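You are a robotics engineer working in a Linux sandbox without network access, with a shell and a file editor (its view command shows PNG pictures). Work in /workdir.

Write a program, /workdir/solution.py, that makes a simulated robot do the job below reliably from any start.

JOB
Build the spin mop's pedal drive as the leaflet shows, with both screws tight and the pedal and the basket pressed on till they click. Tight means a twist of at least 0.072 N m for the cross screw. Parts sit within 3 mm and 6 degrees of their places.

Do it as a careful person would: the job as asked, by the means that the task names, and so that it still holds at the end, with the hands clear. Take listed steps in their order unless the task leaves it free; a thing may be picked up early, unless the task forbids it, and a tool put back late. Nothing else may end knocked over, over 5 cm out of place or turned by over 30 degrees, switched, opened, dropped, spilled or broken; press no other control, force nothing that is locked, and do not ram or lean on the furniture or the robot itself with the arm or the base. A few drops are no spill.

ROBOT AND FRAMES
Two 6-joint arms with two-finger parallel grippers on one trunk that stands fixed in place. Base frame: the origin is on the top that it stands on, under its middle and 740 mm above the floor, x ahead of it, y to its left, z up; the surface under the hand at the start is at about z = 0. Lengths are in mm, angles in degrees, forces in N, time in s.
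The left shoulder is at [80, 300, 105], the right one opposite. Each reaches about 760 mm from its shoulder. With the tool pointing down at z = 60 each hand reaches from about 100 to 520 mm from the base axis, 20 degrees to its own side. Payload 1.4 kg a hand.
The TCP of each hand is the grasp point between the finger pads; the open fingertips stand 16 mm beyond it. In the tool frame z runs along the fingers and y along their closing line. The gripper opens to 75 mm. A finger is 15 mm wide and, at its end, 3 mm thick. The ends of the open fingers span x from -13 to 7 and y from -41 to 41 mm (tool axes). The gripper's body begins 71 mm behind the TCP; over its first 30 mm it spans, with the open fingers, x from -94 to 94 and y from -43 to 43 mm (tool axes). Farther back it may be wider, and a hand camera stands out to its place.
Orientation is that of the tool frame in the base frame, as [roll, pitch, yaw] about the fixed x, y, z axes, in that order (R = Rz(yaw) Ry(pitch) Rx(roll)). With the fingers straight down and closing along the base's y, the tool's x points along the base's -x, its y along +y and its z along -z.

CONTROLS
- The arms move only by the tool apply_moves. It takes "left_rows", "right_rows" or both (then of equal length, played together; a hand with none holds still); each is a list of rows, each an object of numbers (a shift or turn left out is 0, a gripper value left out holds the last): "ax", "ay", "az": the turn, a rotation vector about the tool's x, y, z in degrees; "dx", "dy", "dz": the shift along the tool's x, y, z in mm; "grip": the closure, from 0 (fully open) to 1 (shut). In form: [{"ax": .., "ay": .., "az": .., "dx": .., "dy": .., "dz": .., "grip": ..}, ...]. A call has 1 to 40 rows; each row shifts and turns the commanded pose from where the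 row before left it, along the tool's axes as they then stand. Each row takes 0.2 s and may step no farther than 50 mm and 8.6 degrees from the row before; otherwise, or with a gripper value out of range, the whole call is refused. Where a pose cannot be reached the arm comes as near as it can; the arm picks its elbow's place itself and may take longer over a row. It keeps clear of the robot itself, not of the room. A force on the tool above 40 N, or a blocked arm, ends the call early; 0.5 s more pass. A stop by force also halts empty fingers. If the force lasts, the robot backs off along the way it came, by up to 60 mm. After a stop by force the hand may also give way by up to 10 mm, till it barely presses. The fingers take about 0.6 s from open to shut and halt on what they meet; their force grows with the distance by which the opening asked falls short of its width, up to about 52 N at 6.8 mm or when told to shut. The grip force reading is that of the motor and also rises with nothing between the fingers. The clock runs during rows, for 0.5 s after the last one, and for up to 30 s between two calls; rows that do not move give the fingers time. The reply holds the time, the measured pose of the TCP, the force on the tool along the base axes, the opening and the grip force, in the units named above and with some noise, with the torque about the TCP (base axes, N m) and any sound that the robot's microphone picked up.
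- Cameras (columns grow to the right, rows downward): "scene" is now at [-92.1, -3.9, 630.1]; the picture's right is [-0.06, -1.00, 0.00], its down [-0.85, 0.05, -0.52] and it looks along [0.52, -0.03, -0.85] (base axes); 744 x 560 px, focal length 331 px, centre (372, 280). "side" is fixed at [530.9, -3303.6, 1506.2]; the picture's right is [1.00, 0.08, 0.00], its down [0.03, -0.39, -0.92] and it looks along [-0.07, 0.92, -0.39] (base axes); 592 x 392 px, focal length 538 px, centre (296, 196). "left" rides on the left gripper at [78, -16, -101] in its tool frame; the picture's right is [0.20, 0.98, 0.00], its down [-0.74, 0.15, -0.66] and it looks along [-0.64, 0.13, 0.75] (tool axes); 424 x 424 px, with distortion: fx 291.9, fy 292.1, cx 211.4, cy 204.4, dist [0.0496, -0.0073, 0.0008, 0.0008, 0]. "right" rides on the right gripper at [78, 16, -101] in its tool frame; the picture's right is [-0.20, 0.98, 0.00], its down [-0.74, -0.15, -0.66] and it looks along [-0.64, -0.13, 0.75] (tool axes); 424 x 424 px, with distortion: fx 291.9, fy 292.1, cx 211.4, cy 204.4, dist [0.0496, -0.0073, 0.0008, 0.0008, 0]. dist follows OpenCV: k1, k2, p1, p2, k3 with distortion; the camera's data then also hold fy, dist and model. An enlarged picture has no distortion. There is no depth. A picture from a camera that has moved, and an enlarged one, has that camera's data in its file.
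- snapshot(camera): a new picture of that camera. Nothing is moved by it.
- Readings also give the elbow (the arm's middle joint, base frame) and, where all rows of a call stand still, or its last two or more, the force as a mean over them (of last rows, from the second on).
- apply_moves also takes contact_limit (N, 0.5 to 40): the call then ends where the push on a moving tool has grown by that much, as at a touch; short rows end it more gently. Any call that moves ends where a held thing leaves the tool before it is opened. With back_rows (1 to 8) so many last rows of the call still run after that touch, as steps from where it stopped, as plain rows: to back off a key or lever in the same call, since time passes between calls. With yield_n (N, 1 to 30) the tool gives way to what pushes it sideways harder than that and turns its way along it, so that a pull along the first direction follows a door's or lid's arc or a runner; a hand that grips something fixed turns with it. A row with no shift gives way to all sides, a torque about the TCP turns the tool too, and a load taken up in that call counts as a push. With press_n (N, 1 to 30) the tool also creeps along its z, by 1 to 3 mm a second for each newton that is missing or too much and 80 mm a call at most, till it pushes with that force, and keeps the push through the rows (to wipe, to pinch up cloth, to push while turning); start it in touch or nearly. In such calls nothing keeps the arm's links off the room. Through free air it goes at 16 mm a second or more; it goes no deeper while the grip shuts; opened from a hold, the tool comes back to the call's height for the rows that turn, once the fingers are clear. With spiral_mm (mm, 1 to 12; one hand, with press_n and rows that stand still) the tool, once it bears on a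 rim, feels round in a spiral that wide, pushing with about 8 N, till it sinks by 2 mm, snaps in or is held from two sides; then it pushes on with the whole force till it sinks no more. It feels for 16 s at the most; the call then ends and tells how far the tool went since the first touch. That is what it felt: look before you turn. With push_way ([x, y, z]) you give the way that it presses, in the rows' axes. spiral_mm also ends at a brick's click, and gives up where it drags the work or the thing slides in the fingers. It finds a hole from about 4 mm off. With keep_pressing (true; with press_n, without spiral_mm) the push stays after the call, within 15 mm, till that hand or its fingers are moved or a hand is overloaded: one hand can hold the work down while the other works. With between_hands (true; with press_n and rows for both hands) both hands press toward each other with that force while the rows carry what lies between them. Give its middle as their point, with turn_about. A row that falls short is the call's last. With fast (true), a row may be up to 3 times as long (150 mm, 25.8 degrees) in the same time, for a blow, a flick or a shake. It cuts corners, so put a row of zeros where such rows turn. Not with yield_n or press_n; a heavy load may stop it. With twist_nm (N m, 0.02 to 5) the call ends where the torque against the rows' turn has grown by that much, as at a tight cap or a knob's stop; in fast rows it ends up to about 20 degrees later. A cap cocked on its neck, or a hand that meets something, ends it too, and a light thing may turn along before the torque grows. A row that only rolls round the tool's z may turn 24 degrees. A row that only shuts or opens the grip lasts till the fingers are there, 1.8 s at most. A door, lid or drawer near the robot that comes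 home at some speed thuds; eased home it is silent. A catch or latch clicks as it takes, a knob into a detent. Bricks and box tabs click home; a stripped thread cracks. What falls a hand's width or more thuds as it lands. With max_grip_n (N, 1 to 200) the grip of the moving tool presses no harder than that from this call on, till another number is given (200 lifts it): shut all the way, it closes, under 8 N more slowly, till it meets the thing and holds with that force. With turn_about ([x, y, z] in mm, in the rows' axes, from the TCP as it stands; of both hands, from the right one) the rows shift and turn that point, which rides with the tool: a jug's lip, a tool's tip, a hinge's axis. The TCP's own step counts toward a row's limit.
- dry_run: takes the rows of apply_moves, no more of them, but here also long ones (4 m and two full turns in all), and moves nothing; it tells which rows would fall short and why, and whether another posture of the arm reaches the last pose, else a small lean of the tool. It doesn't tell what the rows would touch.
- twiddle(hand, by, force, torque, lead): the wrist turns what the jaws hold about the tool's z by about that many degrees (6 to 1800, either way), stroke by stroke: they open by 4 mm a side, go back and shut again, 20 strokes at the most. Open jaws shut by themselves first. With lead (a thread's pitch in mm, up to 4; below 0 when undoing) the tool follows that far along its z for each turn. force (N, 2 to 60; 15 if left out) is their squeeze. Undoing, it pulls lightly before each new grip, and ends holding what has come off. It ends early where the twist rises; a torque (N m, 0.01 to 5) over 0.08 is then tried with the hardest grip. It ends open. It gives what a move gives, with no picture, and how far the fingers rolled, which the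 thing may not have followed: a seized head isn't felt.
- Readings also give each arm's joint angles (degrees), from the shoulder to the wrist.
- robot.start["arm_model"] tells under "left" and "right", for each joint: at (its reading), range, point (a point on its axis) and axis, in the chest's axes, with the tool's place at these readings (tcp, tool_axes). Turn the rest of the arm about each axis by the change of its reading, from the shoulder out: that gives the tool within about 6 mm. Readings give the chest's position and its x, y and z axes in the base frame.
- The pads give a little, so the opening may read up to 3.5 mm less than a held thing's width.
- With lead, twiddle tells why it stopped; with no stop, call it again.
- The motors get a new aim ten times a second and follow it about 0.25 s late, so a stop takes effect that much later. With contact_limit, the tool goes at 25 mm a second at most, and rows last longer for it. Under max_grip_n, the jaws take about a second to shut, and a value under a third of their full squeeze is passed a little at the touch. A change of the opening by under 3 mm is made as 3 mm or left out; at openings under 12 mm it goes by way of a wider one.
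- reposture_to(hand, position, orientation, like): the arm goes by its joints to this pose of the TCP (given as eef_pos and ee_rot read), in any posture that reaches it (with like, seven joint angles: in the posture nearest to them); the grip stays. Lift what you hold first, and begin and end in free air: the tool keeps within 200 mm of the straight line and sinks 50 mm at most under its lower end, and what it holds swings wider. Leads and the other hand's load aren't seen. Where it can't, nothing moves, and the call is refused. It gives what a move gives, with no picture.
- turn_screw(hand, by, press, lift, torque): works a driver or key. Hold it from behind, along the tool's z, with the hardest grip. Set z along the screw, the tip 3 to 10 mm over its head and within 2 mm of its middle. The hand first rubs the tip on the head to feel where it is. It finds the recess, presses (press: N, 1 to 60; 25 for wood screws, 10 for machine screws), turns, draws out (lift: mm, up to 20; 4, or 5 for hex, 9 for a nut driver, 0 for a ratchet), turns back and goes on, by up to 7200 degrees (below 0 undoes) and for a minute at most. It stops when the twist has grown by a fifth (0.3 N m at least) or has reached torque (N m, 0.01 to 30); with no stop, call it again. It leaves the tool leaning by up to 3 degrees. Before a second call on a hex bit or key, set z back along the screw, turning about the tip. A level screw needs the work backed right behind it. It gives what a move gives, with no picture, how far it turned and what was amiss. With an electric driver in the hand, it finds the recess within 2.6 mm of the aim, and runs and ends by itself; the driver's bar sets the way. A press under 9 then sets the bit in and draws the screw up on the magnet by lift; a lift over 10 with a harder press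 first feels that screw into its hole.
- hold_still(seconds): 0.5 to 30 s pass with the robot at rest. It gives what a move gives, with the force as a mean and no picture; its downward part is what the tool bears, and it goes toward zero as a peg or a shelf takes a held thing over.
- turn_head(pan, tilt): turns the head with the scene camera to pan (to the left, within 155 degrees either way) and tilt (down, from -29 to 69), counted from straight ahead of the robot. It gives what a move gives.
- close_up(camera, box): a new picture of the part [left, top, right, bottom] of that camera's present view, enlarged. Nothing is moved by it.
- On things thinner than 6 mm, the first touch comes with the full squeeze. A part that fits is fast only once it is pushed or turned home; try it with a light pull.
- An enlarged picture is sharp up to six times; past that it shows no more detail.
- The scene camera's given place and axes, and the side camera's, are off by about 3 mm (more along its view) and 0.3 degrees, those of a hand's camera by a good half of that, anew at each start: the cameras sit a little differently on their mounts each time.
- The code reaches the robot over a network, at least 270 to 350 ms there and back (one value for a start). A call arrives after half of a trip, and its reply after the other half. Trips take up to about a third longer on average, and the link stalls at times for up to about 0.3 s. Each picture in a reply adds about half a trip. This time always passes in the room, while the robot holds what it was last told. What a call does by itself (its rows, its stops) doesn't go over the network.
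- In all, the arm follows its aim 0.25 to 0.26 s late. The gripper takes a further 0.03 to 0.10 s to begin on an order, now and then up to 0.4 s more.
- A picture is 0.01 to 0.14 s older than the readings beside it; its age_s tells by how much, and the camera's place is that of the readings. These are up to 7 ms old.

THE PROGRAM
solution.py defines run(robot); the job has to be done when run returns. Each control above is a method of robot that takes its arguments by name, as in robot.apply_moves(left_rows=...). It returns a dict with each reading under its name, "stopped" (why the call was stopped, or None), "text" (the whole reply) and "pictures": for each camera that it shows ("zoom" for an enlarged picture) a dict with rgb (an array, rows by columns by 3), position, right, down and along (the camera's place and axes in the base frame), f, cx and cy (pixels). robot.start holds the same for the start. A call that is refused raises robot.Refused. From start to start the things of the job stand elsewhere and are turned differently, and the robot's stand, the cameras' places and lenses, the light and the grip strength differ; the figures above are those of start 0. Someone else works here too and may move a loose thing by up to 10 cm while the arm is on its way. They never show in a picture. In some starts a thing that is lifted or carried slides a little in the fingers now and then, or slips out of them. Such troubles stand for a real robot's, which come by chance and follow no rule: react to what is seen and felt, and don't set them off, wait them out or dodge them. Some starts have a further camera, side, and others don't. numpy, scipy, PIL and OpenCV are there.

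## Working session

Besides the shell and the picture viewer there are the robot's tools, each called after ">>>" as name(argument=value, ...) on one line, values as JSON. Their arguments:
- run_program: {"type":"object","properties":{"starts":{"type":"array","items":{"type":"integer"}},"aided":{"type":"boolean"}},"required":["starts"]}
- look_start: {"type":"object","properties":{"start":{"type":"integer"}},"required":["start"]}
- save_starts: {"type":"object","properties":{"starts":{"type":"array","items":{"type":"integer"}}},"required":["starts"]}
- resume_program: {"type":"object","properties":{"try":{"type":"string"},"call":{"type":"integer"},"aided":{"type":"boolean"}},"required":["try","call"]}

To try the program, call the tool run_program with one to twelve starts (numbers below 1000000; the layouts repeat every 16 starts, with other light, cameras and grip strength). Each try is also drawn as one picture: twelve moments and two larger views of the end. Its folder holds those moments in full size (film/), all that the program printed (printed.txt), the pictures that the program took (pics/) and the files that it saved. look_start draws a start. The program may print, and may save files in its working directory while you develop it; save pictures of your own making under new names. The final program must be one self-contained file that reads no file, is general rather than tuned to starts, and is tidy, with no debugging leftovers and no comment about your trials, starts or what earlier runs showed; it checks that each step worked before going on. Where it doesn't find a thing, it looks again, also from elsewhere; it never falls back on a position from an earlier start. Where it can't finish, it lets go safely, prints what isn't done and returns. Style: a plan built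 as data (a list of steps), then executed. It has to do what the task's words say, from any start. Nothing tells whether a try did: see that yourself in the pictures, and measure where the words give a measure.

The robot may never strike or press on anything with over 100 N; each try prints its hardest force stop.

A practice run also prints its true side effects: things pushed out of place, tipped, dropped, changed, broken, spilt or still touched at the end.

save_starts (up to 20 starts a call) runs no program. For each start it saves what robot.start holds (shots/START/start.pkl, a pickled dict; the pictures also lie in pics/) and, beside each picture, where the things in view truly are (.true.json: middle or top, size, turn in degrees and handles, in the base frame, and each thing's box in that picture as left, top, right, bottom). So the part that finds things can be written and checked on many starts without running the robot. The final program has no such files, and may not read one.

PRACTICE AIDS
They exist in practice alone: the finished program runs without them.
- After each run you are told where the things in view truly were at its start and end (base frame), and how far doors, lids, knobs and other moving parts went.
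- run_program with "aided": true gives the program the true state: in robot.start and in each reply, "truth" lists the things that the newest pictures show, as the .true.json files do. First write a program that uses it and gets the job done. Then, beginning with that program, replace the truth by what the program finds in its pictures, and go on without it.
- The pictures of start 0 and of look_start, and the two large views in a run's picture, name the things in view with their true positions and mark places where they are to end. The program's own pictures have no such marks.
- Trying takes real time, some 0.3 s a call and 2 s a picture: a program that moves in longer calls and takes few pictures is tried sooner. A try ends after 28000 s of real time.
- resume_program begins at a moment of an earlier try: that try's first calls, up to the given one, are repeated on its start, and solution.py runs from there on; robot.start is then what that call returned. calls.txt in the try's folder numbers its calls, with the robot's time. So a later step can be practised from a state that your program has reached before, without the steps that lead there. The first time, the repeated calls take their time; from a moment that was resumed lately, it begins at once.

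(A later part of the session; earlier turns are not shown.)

>>> run_program(starts=[16,18,19], aided=true)

```text
start 16: the program ran to its end; ended at 376 s after 299 calls; force stops 0; side effects: none; picture: runs/014_start16/film.png
truly, at the start (base frame, mm): gear housing middle [406.0, -62.0, 18.0], turned -104.0 degrees; toothed bar middle [83.0, 128.0, 10.0], turned 140.0 degrees; return spring middle [401.0, 127.0, 12.0], turned 106.0 degrees; yellow gear middle [336.0, -227.0, 15.0], turned -73.0 degrees; red spindle middle [394.0, -335.0, 32.0], turned -108.0 degrees; white gear middle [275.0, 192.0, 15.0], turned 54.0 degrees; gear cover middle [410.0, 322.0, 19.0], turned 103.0 degrees; spin basket middle [543.0, -256.0, 31.0], turned 88.0 degrees; pedal middle [361.0, -454.0, 8.0], turned -17.0 degrees; screw block middle [249.0, -336.0, 6.0], turned -90.0 degrees; spring rest middle [401.0, 126.0, 5.0], turned -74.0 degrees; leaflet middle [615.0, 150.0, 133.0], turned -90.0 degrees; cross screwdriver middle [200.0, -60.0, 15.0], turned -121.0 degrees
truly, at the end (base frame, mm): gear housing middle [406.0, -62.0, 18.0], turned -104.0 degrees; toothed bar middle [406.0, -10.0, 14.0], turned -104.0 degrees; red spindle middle [421.0, -128.0, 37.0], turned -130.0 degrees; gear cover middle [434.0, -70.0, 36.0], turned -104.0 degrees; cross screw middle [181.0, -196.0, 3.0], turned -71.0 degrees; spin basket middle [543.0, -256.0, 31.0], turned 88.0 degrees; pedal middle [361.0, -454.0, 8.0], turned -17.0 degrees; cross screwdriver middle [200.0, -60.0, 15.0], turned -121.0 degrees; screw block middle [249.0, -336.0, 6.0], turned -90.0 degrees; spring rest middle [401.0, 128.0, 5.0], turned -74.0 degrees
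hover(thing.pose @ hold.grasp, 14)
    ~~~~~~~~~^^^^^^^^^^^^^^^^^^^^^^^^^^^^^
  File "solution.py", line 1030, in hover
    self.line(self.model.frames(self.hand, self.lifted(T, height), self.slack)[-1], step)
    ~~~~~~~~~^^^^^^^^^^^^^^^^^^^^^^^^^^^^^^^^^^^^^^^^^^^^^^^^^^^^^^^^^^^^^^^^^^^^^^^^^^^^
  File "solution.py", line 1022, in line
    self.follow(self.joints_for(self.between(self.pose, T, step)), width, free)
    ~~~~~~~~~~~^^^^^^^^^^^^^^^^^^^^^^^^^^^^^^^^^^^^^^^^^^^^^^^^^^^^^^^^^^^^^^^^
  File "solution.py", line 1010, in follow
    raise Trouble(f"the {self.hand} arm was stopped: {self.reply['stopped'] or 'out of reach'}")
<run_path>.Trouble: the left arm was stopped: out of reach

start 18: the program ran to its end; ended at 404 s after 306 calls; force stops 0; side effects: none; picture: runs/014_start18/film.png
truly, at the start (base frame, mm): gear housing middle [366.0, -124.0, 18.0], turned -88.0 degrees; toothed bar middle [345.0, 61.0, 10.0], turned -102.0 degrees; return spring middle [448.0, 30.0, 12.0], turned 79.0 degrees; yellow gear middle [177.0, -309.0, 15.0], turned -57.0 degrees; red spindle middle [533.0, -158.0, 32.0], turned 176.0 degrees; white gear middle [123.0, 130.0, 15.0], turned 178.0 degrees; gear cover middle [376.0, 200.0, 19.0], turned 176.0 degrees; cross screw middle [492.0, -178.0, 3.0], turned -1.0 degrees; spin basket middle [407.0, -394.0, 31.0], turned 94.0 degrees; pedal middle [547.0, -275.0, 8.0], turned -150.0 degrees; screw block middle [253.0, -353.0, 6.0], turned -91.0 degrees; leaflet middle [608.0, 121.0, 133.0], turned -89.0 degrees; spring rest middle [448.0, 29.0, 5.0], turned -101.0 degrees; cross screwdriver middle [226.0, -82.0, 15.0], turned -97.0 degrees
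truly, at the end (base frame, mm): gear housing middle [366.0, -125.0, 18.0], turned -89.0 degrees; toothed bar middle [354.0, -75.0, 14.0], turned -89.0 degrees; red spindle middle [398.0, -183.0, 37.0], turned 168.0 degrees; gear cover middle [395.0, -123.0, 37.0], turned -89.0 degrees; cross screw middle [492.0, -178.0, 3.0], turned -1.0 degrees; spin basket middle [407.0, -394.0, 31.0], turned 94.0 degrees; pedal middle [547.0, -275.0, 8.0], turned -150.0 degrees; spring rest middle [448.0, 29.0, 5.0], turned -101.0 degrees; cross screwdriver middle [226.0, -82.0, 15.0], turned -97.0 degrees; screw block middle [253.0, -353.0, 6.0], turned -91.0 degrees; leaflet middle [608.0, 121.0, 133.0], turned -89.0 degrees
Traceback (most recent call last):
  File "solution.py", line 1726, in run
    try: f(_Spy(robot))
         ~^^^^^^^^^^^^^
  File "solution.py", line 1778, in run
    _dump(b,name); put_in(b,name)
                   ~~~~~~^^^^^^^^
  File "solution.py", line 1754, in put_in
    seats,entry,lift=seats_for(b,name); hold=b.fetch(t,h.pose@seats,lift); seat=inv(h.pose)@hold.goal; arm=hold.arm
                                             ~~~~~~~^^^^^^^^^^^^^^^^^^^^^
  File "solution.py", line 1654, in fetch
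    raise Trouble(f"no hand can bring the {thing.name} to its place")
<run_path>.Trouble: no hand can bring the screw 1 to its place

start 19: the program ran to its end; ended at 55 s after 39 calls; force stops 0; side effects: none; picture: runs/014_start19/film.png
truly, at the start (base frame, mm): gear housing middle [374.0, -93.0, 18.0], turned -94.0 degrees; toothed bar middle [350.0, 52.0, 10.0], turned 95.0 degrees; yellow gear middle [500.0, -215.0, 15.0], turned 138.0 degrees; red spindle middle [507.0, -321.0, 32.0], turned -177.0 degrees; white gear middle [200.0, 168.0, 15.0], turned 46.0 degrees; gear cover middle [424.0, 239.0, 19.0], turned 61.0 degrees; cross screw middle [441.0, -287.0, 3.0], turned 13.0 degrees; spin basket middle [441.0, -433.0, 31.0], turned 105.0 degrees; pedal middle [157.0, -206.0, 8.0], turned -99.0 degrees; screw block middle [242.0, -360.0, 6.0], turned -94.0 degrees; cross screwdriver middle [235.0, -185.0, 15.0], turned -91.0 degrees; spring rest middle [454.0, 72.0, 5.0], turned -89.0 degrees; leaflet middle [641.0, 99.0, 133.0], turned -94.0 degrees
truly, at the end (base frame, mm): gear housing middle [374.0, -93.0, 18.0], turned -94.0 degrees; toothed bar middle [350.0, 52.0, 10.0], turned 95.0 degrees; yellow gear middle [500.0, -215.0, 15.0], turned 138.0 degrees; red spindle middle [507.0, -321.0, 32.0], turned -177.0 degrees; white gear middle [200.0, 168.0, 15.0], turned 46.0 degrees; gear cover middle [424.0, 239.0, 19.0], turned 61.0 degrees; cross screw middle [441.0, -287.0, 3.0], turned 13.0 degrees; spin basket middle [441.0, -433.0, 31.0], turned 105.0 degrees; pedal middle [157.0, -206.0, 8.0], turned -99.0 degrees; screw block middle [242.0, -360.0, 6.0], turned -94.0 degrees; cross screwdriver middle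 [235.0, -185.0, 15.0], turned -91.0 degrees; spring rest middle [454.0, 72.0, 5.0], turned -89.0 degrees; leaflet middle [641.0, 99.0, 133.0], turned -94.0 degrees
Traceback (most recent call last):
  File "solution.py", line 1726, in run
    try: f(_Spy(robot))
         ~^^^^^^^^^^^^^
  File "solution.py", line 1778, in run
    _dump(b,name); put_in(b,name)
                   ~~~~~~^^^^^^^^
  File "solution.py", line 1754, in put_in
    seats,entry,lift=seats_for(b,name); hold=b.fetch(t,h.pose@seats,lift); seat=inv(h.pose)@hold.goal; arm=hold.arm
                                             ~~~~~~~^^^^^^^^^^^^^^^^^^^^^
  File "solution.py", line 1654, in fetch
    raise Trouble(f"no hand can bring the {thing.name} to its place")
<run_path>.Trouble: no hand can bring the bar to its place
```

```bash
cd /workdir; ls; ls src dev runs | head -100; wc -l src/*.py dev/*.py
```

```text
dev
k0.py
mont.py
old
pics
runs
shots
solution.py
src
start0
dev:
ba.py
bp.py
build.py
c.py
cal.pkl
cal.py
e1.py
e2.py
e3.py
e4.py
e5.py
e6.py
fr.py
geo.py
hook.py
kc.py
kc2.py
kin0.py
lib.py
m1.py
m2.py
m3.py
parts.pkl
parts.py
parts2.pkl
parts2.py
parts3.pkl
parts3.py
poses.pkl
poses2.pkl
s1.py
s2.py
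s3.py
s4.py
s5.py
s6.py
s7.py
s8.py
simtest.py
t1.py
t10.py
t11.py
t12.py
t2.py
t3.py
t4.py
t5.py
t6.py
t7.py
t8.py
t9.py
util.py
v.py

runs:
002_start3
003_start3
004_start0
005_start0
005_start10
005_start2
005_start7
006_start0
006_start3
006_start7
006_start9
007_start0
007_start3
007_start9
008_start3
009_start16
009_start17
009_start18
009_start19
009_start20
009_start21
009_start22
009_start23
010_start3
011_start2
012_start16
012_start19
012_start23
013_start16
013_start18
014_start16
014_start18
014_start19

src:
a_base.py
b_kin.py
c_shape.py
d_parts.py
e_see.py
f_body.py
g_model.py
h_arm.py
i_bench.py
   112 src/a_base.py
    58 src/b_kin.py
   124 src/c_shape.py
   173 src/d_parts.py
   269 src/e_see.py
    92 src/f_body.py
   103 src/g_model.py
   135 src/h_arm.py
   265 src/i_bench.py
   126 src/j_move.py
   193 src/k_hand.py
    53 dev/ba.py
    14 dev/bp.py
    11 dev/build.py
     9 dev/c.py
    22 dev/cal.py
    30 dev/e1.py
    70 dev/e2.py
    50 dev/e3.py
    22 dev/e4.py
    23 dev/e5.py
    25 dev/e6.py
    23 dev/fr.py
    50 dev/geo.py
    73 dev/hook.py
    50 dev/kc.py
    35 dev/kc2.py
    51 dev/kin0.py
    51 dev/lib.py
    12 dev/m1.py
    32 dev/m2.py
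    48 dev/m3.py
    50 dev/parts.py
    29 dev/parts2.py
    48 dev/parts3.py
    15 dev/s1.py
    15 dev/s2.py
    16 dev/s3.py
     5 dev/s4.py
    17 dev/s5.py
     4 dev/s6.py
     8 dev/s7.py
    13 dev/s8.py
    23 dev/simtest.py
    13 dev/t1.py
    18 dev/t10.py
    39 dev/t11.py
     7 dev/t12.py
    15 dev/t2.py
    28 dev/t3.py
    26 dev/t4.py
    12 dev/t5.py
     9 dev/t6.py
    11 dev/t7.py
    10 dev/t8.py
    15 dev/t9.py
    13 dev/util.py
    26 dev/v.py
  2889 total
```

```bash
cd /workdir; cat src/a_base.py src/b_kin.py src/c_shape.py
```

```text
"""Builds the spin mop's pedal drive with two arms, a head camera and two hand cameras.

Things are found by fitting their edges in the pictures. The same fits calibrate the arms as the work goes on.
Lengths are in mm and angles in radians, unless a name or a comment says otherwise.
"""
from dataclasses import dataclass, field
from functools import cached_property
from itertools import count, product

import cv2
import numpy as np
from numpy import cos, degrees, pi, radians, sin
from numpy.linalg import norm
from scipy.ndimage import gaussian_filter1d
from scipy.spatial.transform import Rotation


class Trouble(Exception):
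    """Something did not work out; the text says what."""


# ---------------------------------------------------------------- poses

X, Y, UP = np.eye(3)


def turn(axis, angle):
    """Rotation matrices about x, y or z (0, 1, 2), for one angle or an array of them."""
    R = np.zeros(np.shape(angle) + (3, 3))
    i, j = (axis + 1) % 3, (axis + 2) % 3
    R[..., axis, axis] = 1
    R[..., i, i] = R[..., j, j] = cos(angle)
    R[..., j, i], R[..., i, j] = sin(angle), -sin(angle)
    return R


def pose(rot=np.eye(3), at=(0, 0, 0)):
    T = np.zeros(np.broadcast_shapes(np.shape(rot)[:-2], np.shape(at)[:-1]) + (4, 4))
    T[..., :3, :3], T[..., :3, 3], T[..., 3, 3] = rot, at, 1
    return T


def shift(x=0.0, y=0.0, z=0.0):
    return pose(at=np.stack(np.broadcast_arrays(x, y, z), -1))


def spin(angle, axis=2):
    return pose(turn(axis, angle))


def flat(x, y, yaw):
    return shift(x, y) @ spin(yaw)


def raised(T, height):
    return shift(z=height) @ T


def inv(T):
    back = T[..., :3, :3].swapaxes(-1, -2)
    return pose(back, -(back @ T[..., :3, 3:])[..., 0])


def carry(T, points):
    points = np.asarray(points, float)
    return points @ T[..., :3, :3].swapaxes(-1, -2) + (T[..., None, :3, 3] if points.ndim > 1 else T[..., :3, 3])


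def unit(v):
    return v / (norm(v, axis=-1, keepdims=True) + 1e-12)


def wrap(angle, period=2 * pi):
    return (angle + period / 2) % period - period / 2


def yaw_of(T):
    return np.arctan2(T[..., 1, 0] - T[..., 0, 1], T[..., 0, 0] + T[..., 1, 1])


def lean_of(T):
    return np.arccos(np.clip(T[..., 2, 2], -1, 1))


def levelled(T):
    return flat(T[0, 3], T[1, 3], yaw_of(T))


def from_twist(x):
    """The pose for a shift x[:3] and a rotation vector x[3:]."""
    return pose(cv2.Rodrigues(np.array(x[3:6], float))[0], x[:3])


def to_twist(T):
    return np.concatenate([T[..., :3, 3], Rotation.from_matrix(T[..., :3, :3]).as_rotvec()], -1)


def blend(A, B, share):
    return A @ from_twist(to_twist(inv(A) @ B) * share)


def adjoint(T):
    """Turns a twist in the frame T into the same twist in the frame that T is given in."""
    R = T[:3, :3]
    return np.block([[R, np.cross(T[:3, 3], R.T).T], [np.zeros((3, 3)), R]])


def doubt(shifts, turns):
    """Standard deviations of a twist, from mm and degrees."""
    return np.r_[np.broadcast_to(shifts, 3), radians(np.broadcast_to(turns, 3))]


# ---------------------------------------------------------------- the arms' kinematics
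# Joints: base yaw, shoulder, elbow, wrist pitch, wrist swing, roll. All zero: upper arm up, forearm level, tool down.

SIDES = {"left": 1, "right": -1}
DOWN = np.diag([-1.0, 1.0, -1.0])
UPPER_ARM, FOREARM, WRIST_DROP = 264.0, np.array([245.0, 0.0, 60.0]), 74.0
WRIST_TO_TCP = np.array([-44.0, 0.0, -166.3])
LINKS = np.array([[0, 0, 105], [20, 0, 0], [0, 0, UPPER_ARM], FOREARM, [0, 0, -WRIST_DROP], [0, 0, 0]])
AXES = (2, 1, 1, 1, 0, 2)
LOWEST, HIGHEST = radians([-148, -88, -88, -178, -88, -118]), radians([148, 118, 85, -2, 88, 118])


def foot_of(hand):
    return shift(60, 300 * SIDES[hand])


def chain(foot, q):
    """The frames of the six joints and of the tool, for one posture or an array of them."""
    frames = [foot]
    for j in range(6):
        frames.append(frames[-1] @ pose(turn(AXES[j], q[..., j]), LINKS[j]))
    return frames[1:] + [frames[-1] @ pose(DOWN, WRIST_TO_TCP)]


def solve_joints(foot, tool):
    """The elbow-up posture for tool poses; not a number where they are too far away."""
    local = inv(foot) @ tool
    R = local[..., :3, :3] @ DOWN
    wrist = local[..., :3, 3] - R @ WRIST_TO_TCP - LINKS[0]
    yaw = np.arctan2(wrist[..., 1], wrist[..., 0])
    M = turn(2, -yaw) @ R
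    pitch = np.arctan2(M[..., 0, 2], M[..., 2, 2])
    out = np.hypot(wrist[..., 0], wrist[..., 1]) - LINKS[1, 0] + WRIST_DROP * sin(pitch)
    up = wrist[..., 2] + WRIST_DROP * cos(pitch)
    span = np.hypot(out, up)
    with np.errstate(invalid="ignore"):
        shoulder = np.arctan2(out, up) - np.arccos((UPPER_ARM ** 2 + span ** 2 - FOREARM @ FOREARM) / (2 * UPPER_ARM * span))
    elbow = wrap(np.arctan2(out - UPPER_ARM * sin(shoulder), up - UPPER_ARM * cos(shoulder))
                 - np.arctan2(FOREARM[0], FOREARM[2]) - shoulder)
    return np.stack([yaw, shoulder, elbow, pitch - shoulder - elbow, -np.arcsin(M[..., 1, 2].clip(-1, 1)),
                     np.arctan2(M[..., 1, 0], M[..., 1, 1])], -1)


def leeway(q):
    """How far postures stay from the joints' ends and from a stretched elbow; below zero where they cannot be had."""
    margins = np.concatenate([q - LOWEST, HIGHEST - q, q[..., 2:3] + radians(66)], -1)
    return np.nan_to_num(margins.min(-1), nan=-1.0)


def read_pose(reply, hand):
    return pose(Rotation.from_euler("xyz", reply[hand + "_ee_rot"], degrees=True).as_matrix(), reply[hand + "_eef_pos"])


def picture_pose(picture):
    u, _, v = np.linalg.svd(np.array([picture["right"], picture["down"], picture["along"]], float).T)
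    return pose(u @ v, picture["position"])


# ---------------------------------------------------------------- shapes and their edges

SHARP, SMOOTH, OPENING, WIRE = range(4)


class Solid:
    """A convex prism or frustum between two counter-clockwise outlines."""

    def __init__(self, low, high, z0, z1, sides=SHARP, edged=True, frame=np.eye(4)):
        n = len(low)
        a, b = carry(frame, np.c_[low, np.full(n, z0)]), carry(frame, np.c_[high, np.full(n, z1)])
        nxt, up = (np.arange(n) + 1) % n, frame[:3, 2]
        faces = unit(np.cross(a[nxt] - a + b[nxt] - b, b - a))
        self.corners = np.r_[a, b]
        self.normals = np.r_[faces, [up, -up]]
        self.offsets = (self.normals @ self.corners.T).max(1)
        self.centre = self.corners.mean(0)
        self.radius = norm(self.corners - self.centre, axis=1).max()
        self.edges = []
        for i in range(n if edged else 0):
            self.edges += [(a[i], a[nxt[i]], faces[i], -up, SHARP), (b[i], b[nxt[i]], faces[i], up, SHARP),
                           (a[i], b[i], faces[i - 1], faces[i], sides)]

    def contains(self, points):
        return (points @ self.normals.T < self.offsets).all(1)

    def hides(self, points, ways):
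        """Whether the ray from each point along its way meets the solid."""
        gap, rate = self.offsets - points @ self.normals.T, ways @ self.normals.T
        t = gap / np.where(np.abs(rate) < 1e-9, 1e-9, rate)
        return np.where(rate <= -1e-9, t, 0).max(1) < np.where(rate > -1e-9, t, np.inf).min(1) - 0.02


def rect(x0, x1, y0, y1):
    return np.array([[x0, y0], [x1, y0], [x1, y1], [x0, y1]], float)


def square(half):
    return rect(-half, half, -half, half)


def bevelled(half_x, half_y, bevel):
    x, y = half_x - bevel, half_y - bevel
    half = np.array([[x, -half_y], [half_x, -y], [half_x, y], [x, half_y]])
    return np.r_[half, -half]


def ring(x, y, r, n=24):
    a = np.arange(n) * 2 * pi / n
    return np.c_[x + r * cos(a), y + r * sin(a)]


def box(x0, x1, y0, y1, z0, z1, **options):
    return Solid(rect(x0, x1, y0, y1), rect(x0, x1, y0, y1), z0, z1, **options)


def cone(x, y, r0, r1, z0, z1, n=24, **options):
    return Solid(ring(x, y, r0, n), ring(x, y, r1, n), z0, z1, SMOOTH, **options)


def tooth(root, tip, widths=(2.1, 1.8, 0.7)):
    """The outline of a tooth along +x, from its half widths at the root, the middle and the tip."""
    xs = [root - 0.6, (root + tip) / 2, tip]
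    return np.array([[x, -w] for x, w in zip(xs, widths)] + [[x, w] for x, w in zip(xs[::-1], widths[::-1])])


def gear(teeth, z0, z1, phase=0.0):
    """A spur gear of module 2.5 with a tooth at the angle 'phase'."""
    root, tip = 1.25 * teeth - 2.85, 1.25 * teeth + 2.35
    outline = tooth(root, tip)
    return [cone(0, 0, root, root, z0, z1, 48)] + [
        Solid(outline, outline, z0, z1, frame=spin(phase + 2 * pi * k / teeth)) for k in range(teeth)]


def hole(x, y, z, r, n=24):
    """The edges of a round opening in a top face."""
    p = np.c_[ring(x, y, r, n), np.full(n, z)]
    return [(p[i - 1], p[i], unit([x, y, z] - (p[i - 1] + p[i]) / 2), UP, OPENING) for i in range(n)]


def wire(path, radius):
    """The two outlines of a round wire along a path."""
    return [(a, b, side * radius * UP, UP, WIRE) for a, b in zip(path, path[1:]) for side in (1, -1)]


class Shape:
    """A thing as a union of convex solids, with points spread along its edges; 'grain' is their spacing."""

    def __init__(self, solids, colour, grain, lines=()):
        self.solids, self.colour, self.grain, self.lines = solids, colour, grain, list(lines)
        self.corners = np.concatenate([s.corners for s in solids] + [line[:2] for line in lines])
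        self.centre = (self.corners.min(0) + self.corners.max(0)) / 2
        self.radius = norm(self.corners - self.centre, axis=1).max()
        self.centres, self.radii = np.reshape([s.centre for s in solids], (-1, 3)), np.array([s.radius for s in solids])

    def spread(self, edges):
        rows = []
        for a, b, n1, n2, kind in edges:
            n = max(1, round(norm(b - a) / self.grain))
            rows.append(np.c_[a + np.outer((np.arange(n) + 0.5) / n, b - a), np.tile(np.r_[unit(b - a), n1, n2, kind], (n, 1))])
        return np.concatenate(rows + [np.zeros((0, 13))])

    @cached_property
    def marks(self):
        """Of each edge point: its place, its tangent, the normals of its two faces and its kind."""
        rows = self.spread([edge for solid in self.solids for edge in solid.edges])
        n1, n2 = rows[:, 6:9], rows[:, 9:12]
        buried = np.zeros(len(rows), bool)
        for way, solid in product((n1 - 0.5 * n2, n2 - 0.5 * n1, n1 + n2), self.solids):
            buried |= solid.contains(rows[:, :3] + 0.05 * way)
        rows = np.r_[rows[~buried], self.spread(self.lines)]
        return rows[:, :3], rows[:, 3:6], rows[:, 6:9], rows[:, 9:12], rows[:, 12]

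    def hides(self, points, ways):
        hidden = np.zeros(len(points), bool)
        along = ways @ self.centres.T - (points * ways).sum(1)[:, None]
        apart = (points ** 2).sum(1)[:, None] - 2 * points @ self.centres.T + (self.centres ** 2).sum(1)
        near = (apart - along ** 2 < self.radii ** 2) & (along > -self.radii)
        for k in np.flatnonzero(near.any(0)):
            rays = np.flatnonzero(near[:, k] & ~hidden)
            hidden[rays] = self.solids[k].hides(points[rays], ways[rays])
        return hidden
```

```bash
cd /workdir; cat src/d_parts.py
```

```text
# ---------------------------------------------------------------- the things of the job
# Each has its origin in the middle of its underside, the spring in its very middle. The housing's tongue points along -y.

FLOOR, WALL_TOP, CHANNEL_X, AXLE_Y = 4.0, 12.0, -49.85, 2.05
PINS = {"white gear": -31.13, "yellow gear": 16.86, "spindle": 59.9}
POSTS = [(-74.25, 34.1), (-74.25, -34.1)]
COVER_TOP, PEG, SQUARE_PHASE = 25.1, (-0.25, -42.0), radians(15)
SCREW_SHANK, SCREW_LENGTH, SPRING_ON_REST = 14.0, 18.0, 11.6
CARD = shift(y=-94) @ spin(radians(-27), 0)


def housing_shape():
    solids = [box(-86, 86, -47, 47, 0, FLOOR), box(-61.85, -37.9, -105.2, -47, 0, FLOOR)]
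    solids += [box(*outline, FLOOR, WALL_TOP) for outline in (
        (-86, 86, 44.6, 47), (83.55, 86, -47, 44.6), (-86, -83.55, -47, 44.6), (-83.55, -61.85, -47, -44.6),
        (-37.9, 83.55, -47, -44.6))]
    solids += [box(*outline, FLOOR, 9) for outline in (
        (-61.85, -59.35, -105.2, 44.6), (-40.35, -37.9, -105.2, -20.4), (-59.35, -40.35, -105.2, -102.7),
        (-45.65, -43.05, 20.4, 44.6))]
    solids += [cone(x, y, 6, 6, FLOOR, 35.1) for x, y in POSTS]
    for x, top in zip(PINS.values(), (31.5, 31.5, 26.5)):
        solids += [cone(x, AXLE_Y, 2.72, 2.72, FLOOR, top - 1.5), cone(x, AXLE_Y, 2.72, 1.5, top - 1.5, top)]
    return Shape(solids, "teal", 1.5, [edge for x, y in POSTS for edge in hole(x, y, 35.1, 2.5)])


def cover_shape():
    boss = PINS["spindle"], AXLE_Y
    solids = [box(-86, 86, -47, 47, 0, COVER_TOP), box(-25.65, 13.35, -5.5, 9.5, COVER_TOP, 35.2),
              cone(*boss, 14, 14, COVER_TOP, 37, 40)]
    return Shape(solids, "teal", 1.5, hole(*boss, 37, 7.1, 32) + [edge for x, y in POSTS for edge in hole(x, y, COVER_TOP, 2.87)])


def bar_shape():
    outline, peg = tooth(2.41, 8.1, (1.9, 1.95, 0.55)), shift(*PEG)
    solids = [box(-8.5, 2.41, -57, 57, 0, 9.55), box(2.41, 8.23, -57, -0.57, 0, 9.55),
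              box(-3.95, 3.95, -3.95, 3.95, 9.55, 16.5, frame=peg), Solid(square(3.95), square(3.2), 16.5, 18.3, frame=peg)]
    return Shape(solids + [Solid(outline, outline, 0, 8.9, frame=shift(y=10.25 + 7.85 * k)) for k in range(6)], "black", 1.2)


def spring_shape(phase=0.0):
    t = np.linspace(-3.5, 3.5, 113)
    along = np.interp(t, [-3.5, -2.85, 2.85, 3.5], [-13.8, -13.13, 13.13, 13.8])
    return Shape([], None, 0.7, wire(np.c_[5.1 * sin(2 * pi * t + phase), along, 5.1 * cos(2 * pi * t + phase)], 0.75))


def rest_shape():
    return Shape([box(-16, 16, -22, 22, 0, 5.5), box(6.45, 9.75, -20.2, 20.2, 5.5, 8.7), box(-9.75, -6.45, -20.2, 20.2, 5.5, 8.7)],
                 "wood", 1.0)


def yellow_shape():
    return Shape(gear(22, 0, 10) + gear(10, 10, 21.1) + [cone(0, 0, 8.1, 8.1, 21.1, 29, 32)], "yellow", 1.0, hole(0, 0, 29, 4.25))


def white_shape():
    return Shape(gear(28, 11.9, 20) + [cone(0, 0, 8.1, 8.1, 20, 29.1, 32)], "white", 1.0, hole(0, 0, 29.1, 4.25))


def spindle_shape():
    top = spin(SQUARE_PHASE)
    return Shape(gear(12, 0, 9.9) + [
        cone(0, 0, 6.39, 6.39, 9.9, 46, 32), cone(0, 0, 6.39, 4.6, 46, 47, 32), box(-4.19, 4.19, -4.19, 4.19, 47, 62.5, frame=top),
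        Solid(square(4.19), square(2.8), 62.5, 63.9, frame=top)], "red", 1.0)


def pedal_shape():
    inner, outer = bevelled(23.6, 14.5, 0.9), bevelled(25, 15.9, 1.5)
    ribs = [box(-21, 21, y - 1.27, y + 1.27, 13.8, 16) for y in 6.04 * (np.arange(4) - 1.5)]
    return Shape([Solid(inner, outer, 9.2, 10.6), Solid(outer, outer, 10.6, 12.4), Solid(outer, inner, 12.4, 13.8)] + ribs, "blue", 1.0)


def basket_shape():
    slope = np.tan(pi / 40)
    low, high = (np.array([[r - 2.4, (2.4 - r) * slope], [r, -r * slope], [r, r * slope], [r - 2.4, (r - 2.4) * slope]]) for r in (46.4, 61.9))
    wall = [Solid(low, high, 0, 62, edged=False, frame=spin(k * pi / 20)) for k in range(40)]
    rim = cone(0, 0, 46.4, 61.9, 0, 62, 60).edges + hole(0, 0, 62, 59.5, 60)
    return Shape(wall + [cone(0, 0, 46.4, 46.4, 0, 3, 40, edged=False), box(-7.7, 7.7, -7.7, 7.7, 3, 22.4)], "white", 2.0, rim)


def screw_shape():
    return Shape([cone(0, 0, 1.45, 2.45, 0, 0.8, 16), cone(0, 0, 2.45, 2.45, 0.8, SCREW_SHANK, 16),
                  cone(0, 0, 4.36, 4.36, SCREW_SHANK, 17.05, 20), cone(0, 0, 4.36, 3.4, 17.05, SCREW_LENGTH, 20)], None, 0.5)


def leaflet_shape():
    return Shape([box(-210, 210, 0, 1, 0, 297, frame=CARD)], None, 4.0)


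def slab(x0, x1, y0, y1, top, bottom=0):
    return box(x0, x1, y0, y1, bottom, top, edged=False)


def post(r, top, x=0, y=0, bottom=0):
    return cone(x, y, 1.04 * r, 1.04 * r, bottom, top, 8, edged=False)


TIP, PAD_X = 16.0, 1.0


@dataclass
class Grasp:
    """Where a thing is pinched, how low the fingertips may go (both in its own frame), its width there, the
    turns (degrees) of the closing line from its y, the tilts about that line, the leans about its y, and the force."""
    centre: tuple
    floor: float
    width: float
    yaws: tuple
    tilts: tuple = (0, 8, -8, 16, -16, 24, -24, 32, -32)
    leans: tuple = (0,)
    force: float = 30

    @cached_property
    def poses(self):
        """The tool's poses in the thing's frame."""
        lean, yaw, tilt = radians(list(product(self.leans, self.yaws, self.tilts))).T
        R = turn(1, lean) @ turn(2, yaw) @ turn(1, tilt) @ DOWN
        drop = 5 * np.abs(R[:, 2, 0]) + (self.width / 2 + 3) * np.abs(R[:, 2, 1])
        depth = (self.centre[2] - self.floor - drop) / -R[:, 2, 2]
        return pose(R, self.centre) @ shift(-PAD_X, 0, depth - TIP)


class HeadGrasp(Grasp):
    """A lying screw's head, pinched from behind and above at that corner of the fingertips which is lowest."""

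    @cached_property
    def poses(self):
        lean, yaw = radians(list(product(self.leans, self.yaws))).T
        upright = lean < radians(-65)
        x, depth = np.where(upright, 1.5, np.where(yaw > 0, -1.2, 4.0)), np.where(upright, 3.2, 2.9)
        return pose(turn(1, lean) @ turn(2, yaw) @ DOWN, self.centre) @ shift(-x, 0, depth - TIP)


@dataclass
class Kind:
    """A thing's shape, the turn after which it looks the same, the rough solids that the hands keep clear of,
    how it is grasped, how it lies on the table, and into how many turns that look nearly alike its period falls."""
    shape: Shape
    period: float
    blocks: list
    grasp: Grasp = None
    lie: np.ndarray = field(default_factory=lambda: np.eye(4))
    twins: int = 1

    @cached_property
    def hull(self):
        """Points all over the rough solids."""
        return np.concatenate([np.r_[s.corners, (s.corners + np.roll(s.corners, 1, 0)) / 2] for s in self.blocks])


ANY_WAY, EITHER_WAY = tuple(range(0, 360, 15)), (0, 180)


def kinds():
    housing, cover, rest = housing_shape(), cover_shape(), rest_shape()
    return {
        "housing": Kind(housing, 2 * pi, housing.solids[:11] + [post(6, 35.1, *at) for at in POSTS]
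                        + [post(2.7, 31.5, x, AXLE_Y) for x in PINS.values()]),
        "cover": Kind(cover, 2 * pi, cover.solids[:2] + [post(14, 37, PINS["spindle"], AXLE_Y)], Grasp((-4, 2, 30.5), 26.3, 15, EITHER_WAY)),
        "basket": Kind(basket_shape(), pi / 2, [cone(0, 0, 50, 65, 0, 62, 8, edged=False)],
                       Grasp((0, 0, 18), 12, 15.4, (0, 90, 180, 270), (-8, -14, -20, -26), force=52)),
        "white gear": Kind(white_shape(), pi / 14, [post(37.4, 20), post(8.1, 29)], Grasp((0, 0, 25), 21.2, 16.2, ANY_WAY)),
        "yellow gear": Kind(yellow_shape(), pi, [post(29.9, 10), post(14.9, 21.1), post(8.1, 29)], Grasp((0, 0, 25.5), 22.1, 16.2, ANY_WAY), twins=11),
        "spindle": Kind(spindle_shape(), pi / 2, [post(17.3, 10), post(6.4, 64)], Grasp((0, 0, 39), 31, 12.8, ANY_WAY), twins=3),
        "bar": Kind(bar_shape(), 2 * pi, [slab(-8.5, 8.2, -57, 57, 9.6), post(5, 18.3, *PEG)], Grasp((-0.13, -15, 7), 4.3, 16.7, (90, 270))),
        "pedal": Kind(pedal_shape(), pi, [slab(-25, 25, -16, 16, 16)], Grasp((0, 0, 11.5), 4, 31.8, EITHER_WAY, force=52)),
        "rest": Kind(rest, pi, rest.solids),
        "spring": Kind(spring_shape(), pi, [slab(-6, 6, -14.5, 14.5, 6, -6)],
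                       Grasp((0, 0, 0), -2.6, 11.7, (90, 270), (0, 8, -8, 16, -16, 24, -24), force=15), shift(z=5.85)),
        "screw": Kind(screw_shape(), 2 * pi, [post(4.4, SCREW_LENGTH)],
                      HeadGrasp((0, 0, 15.5), 0, 8.7, EITHER_WAY, leans=(-38, -42, -46, -72, -80, -88), force=25), shift(z=3.3) @ spin(radians(80), 1) @ shift(z=-9)),
        "leaflet": Kind(leaflet_shape(), 2 * pi, [Solid(rect(-215, 215, -99, 97), rect(-215, 215, 38, 97), 0, 270, edged=False),
                                                  slab(-2000, 2000, 105, 500, 2000)]),
    }
```

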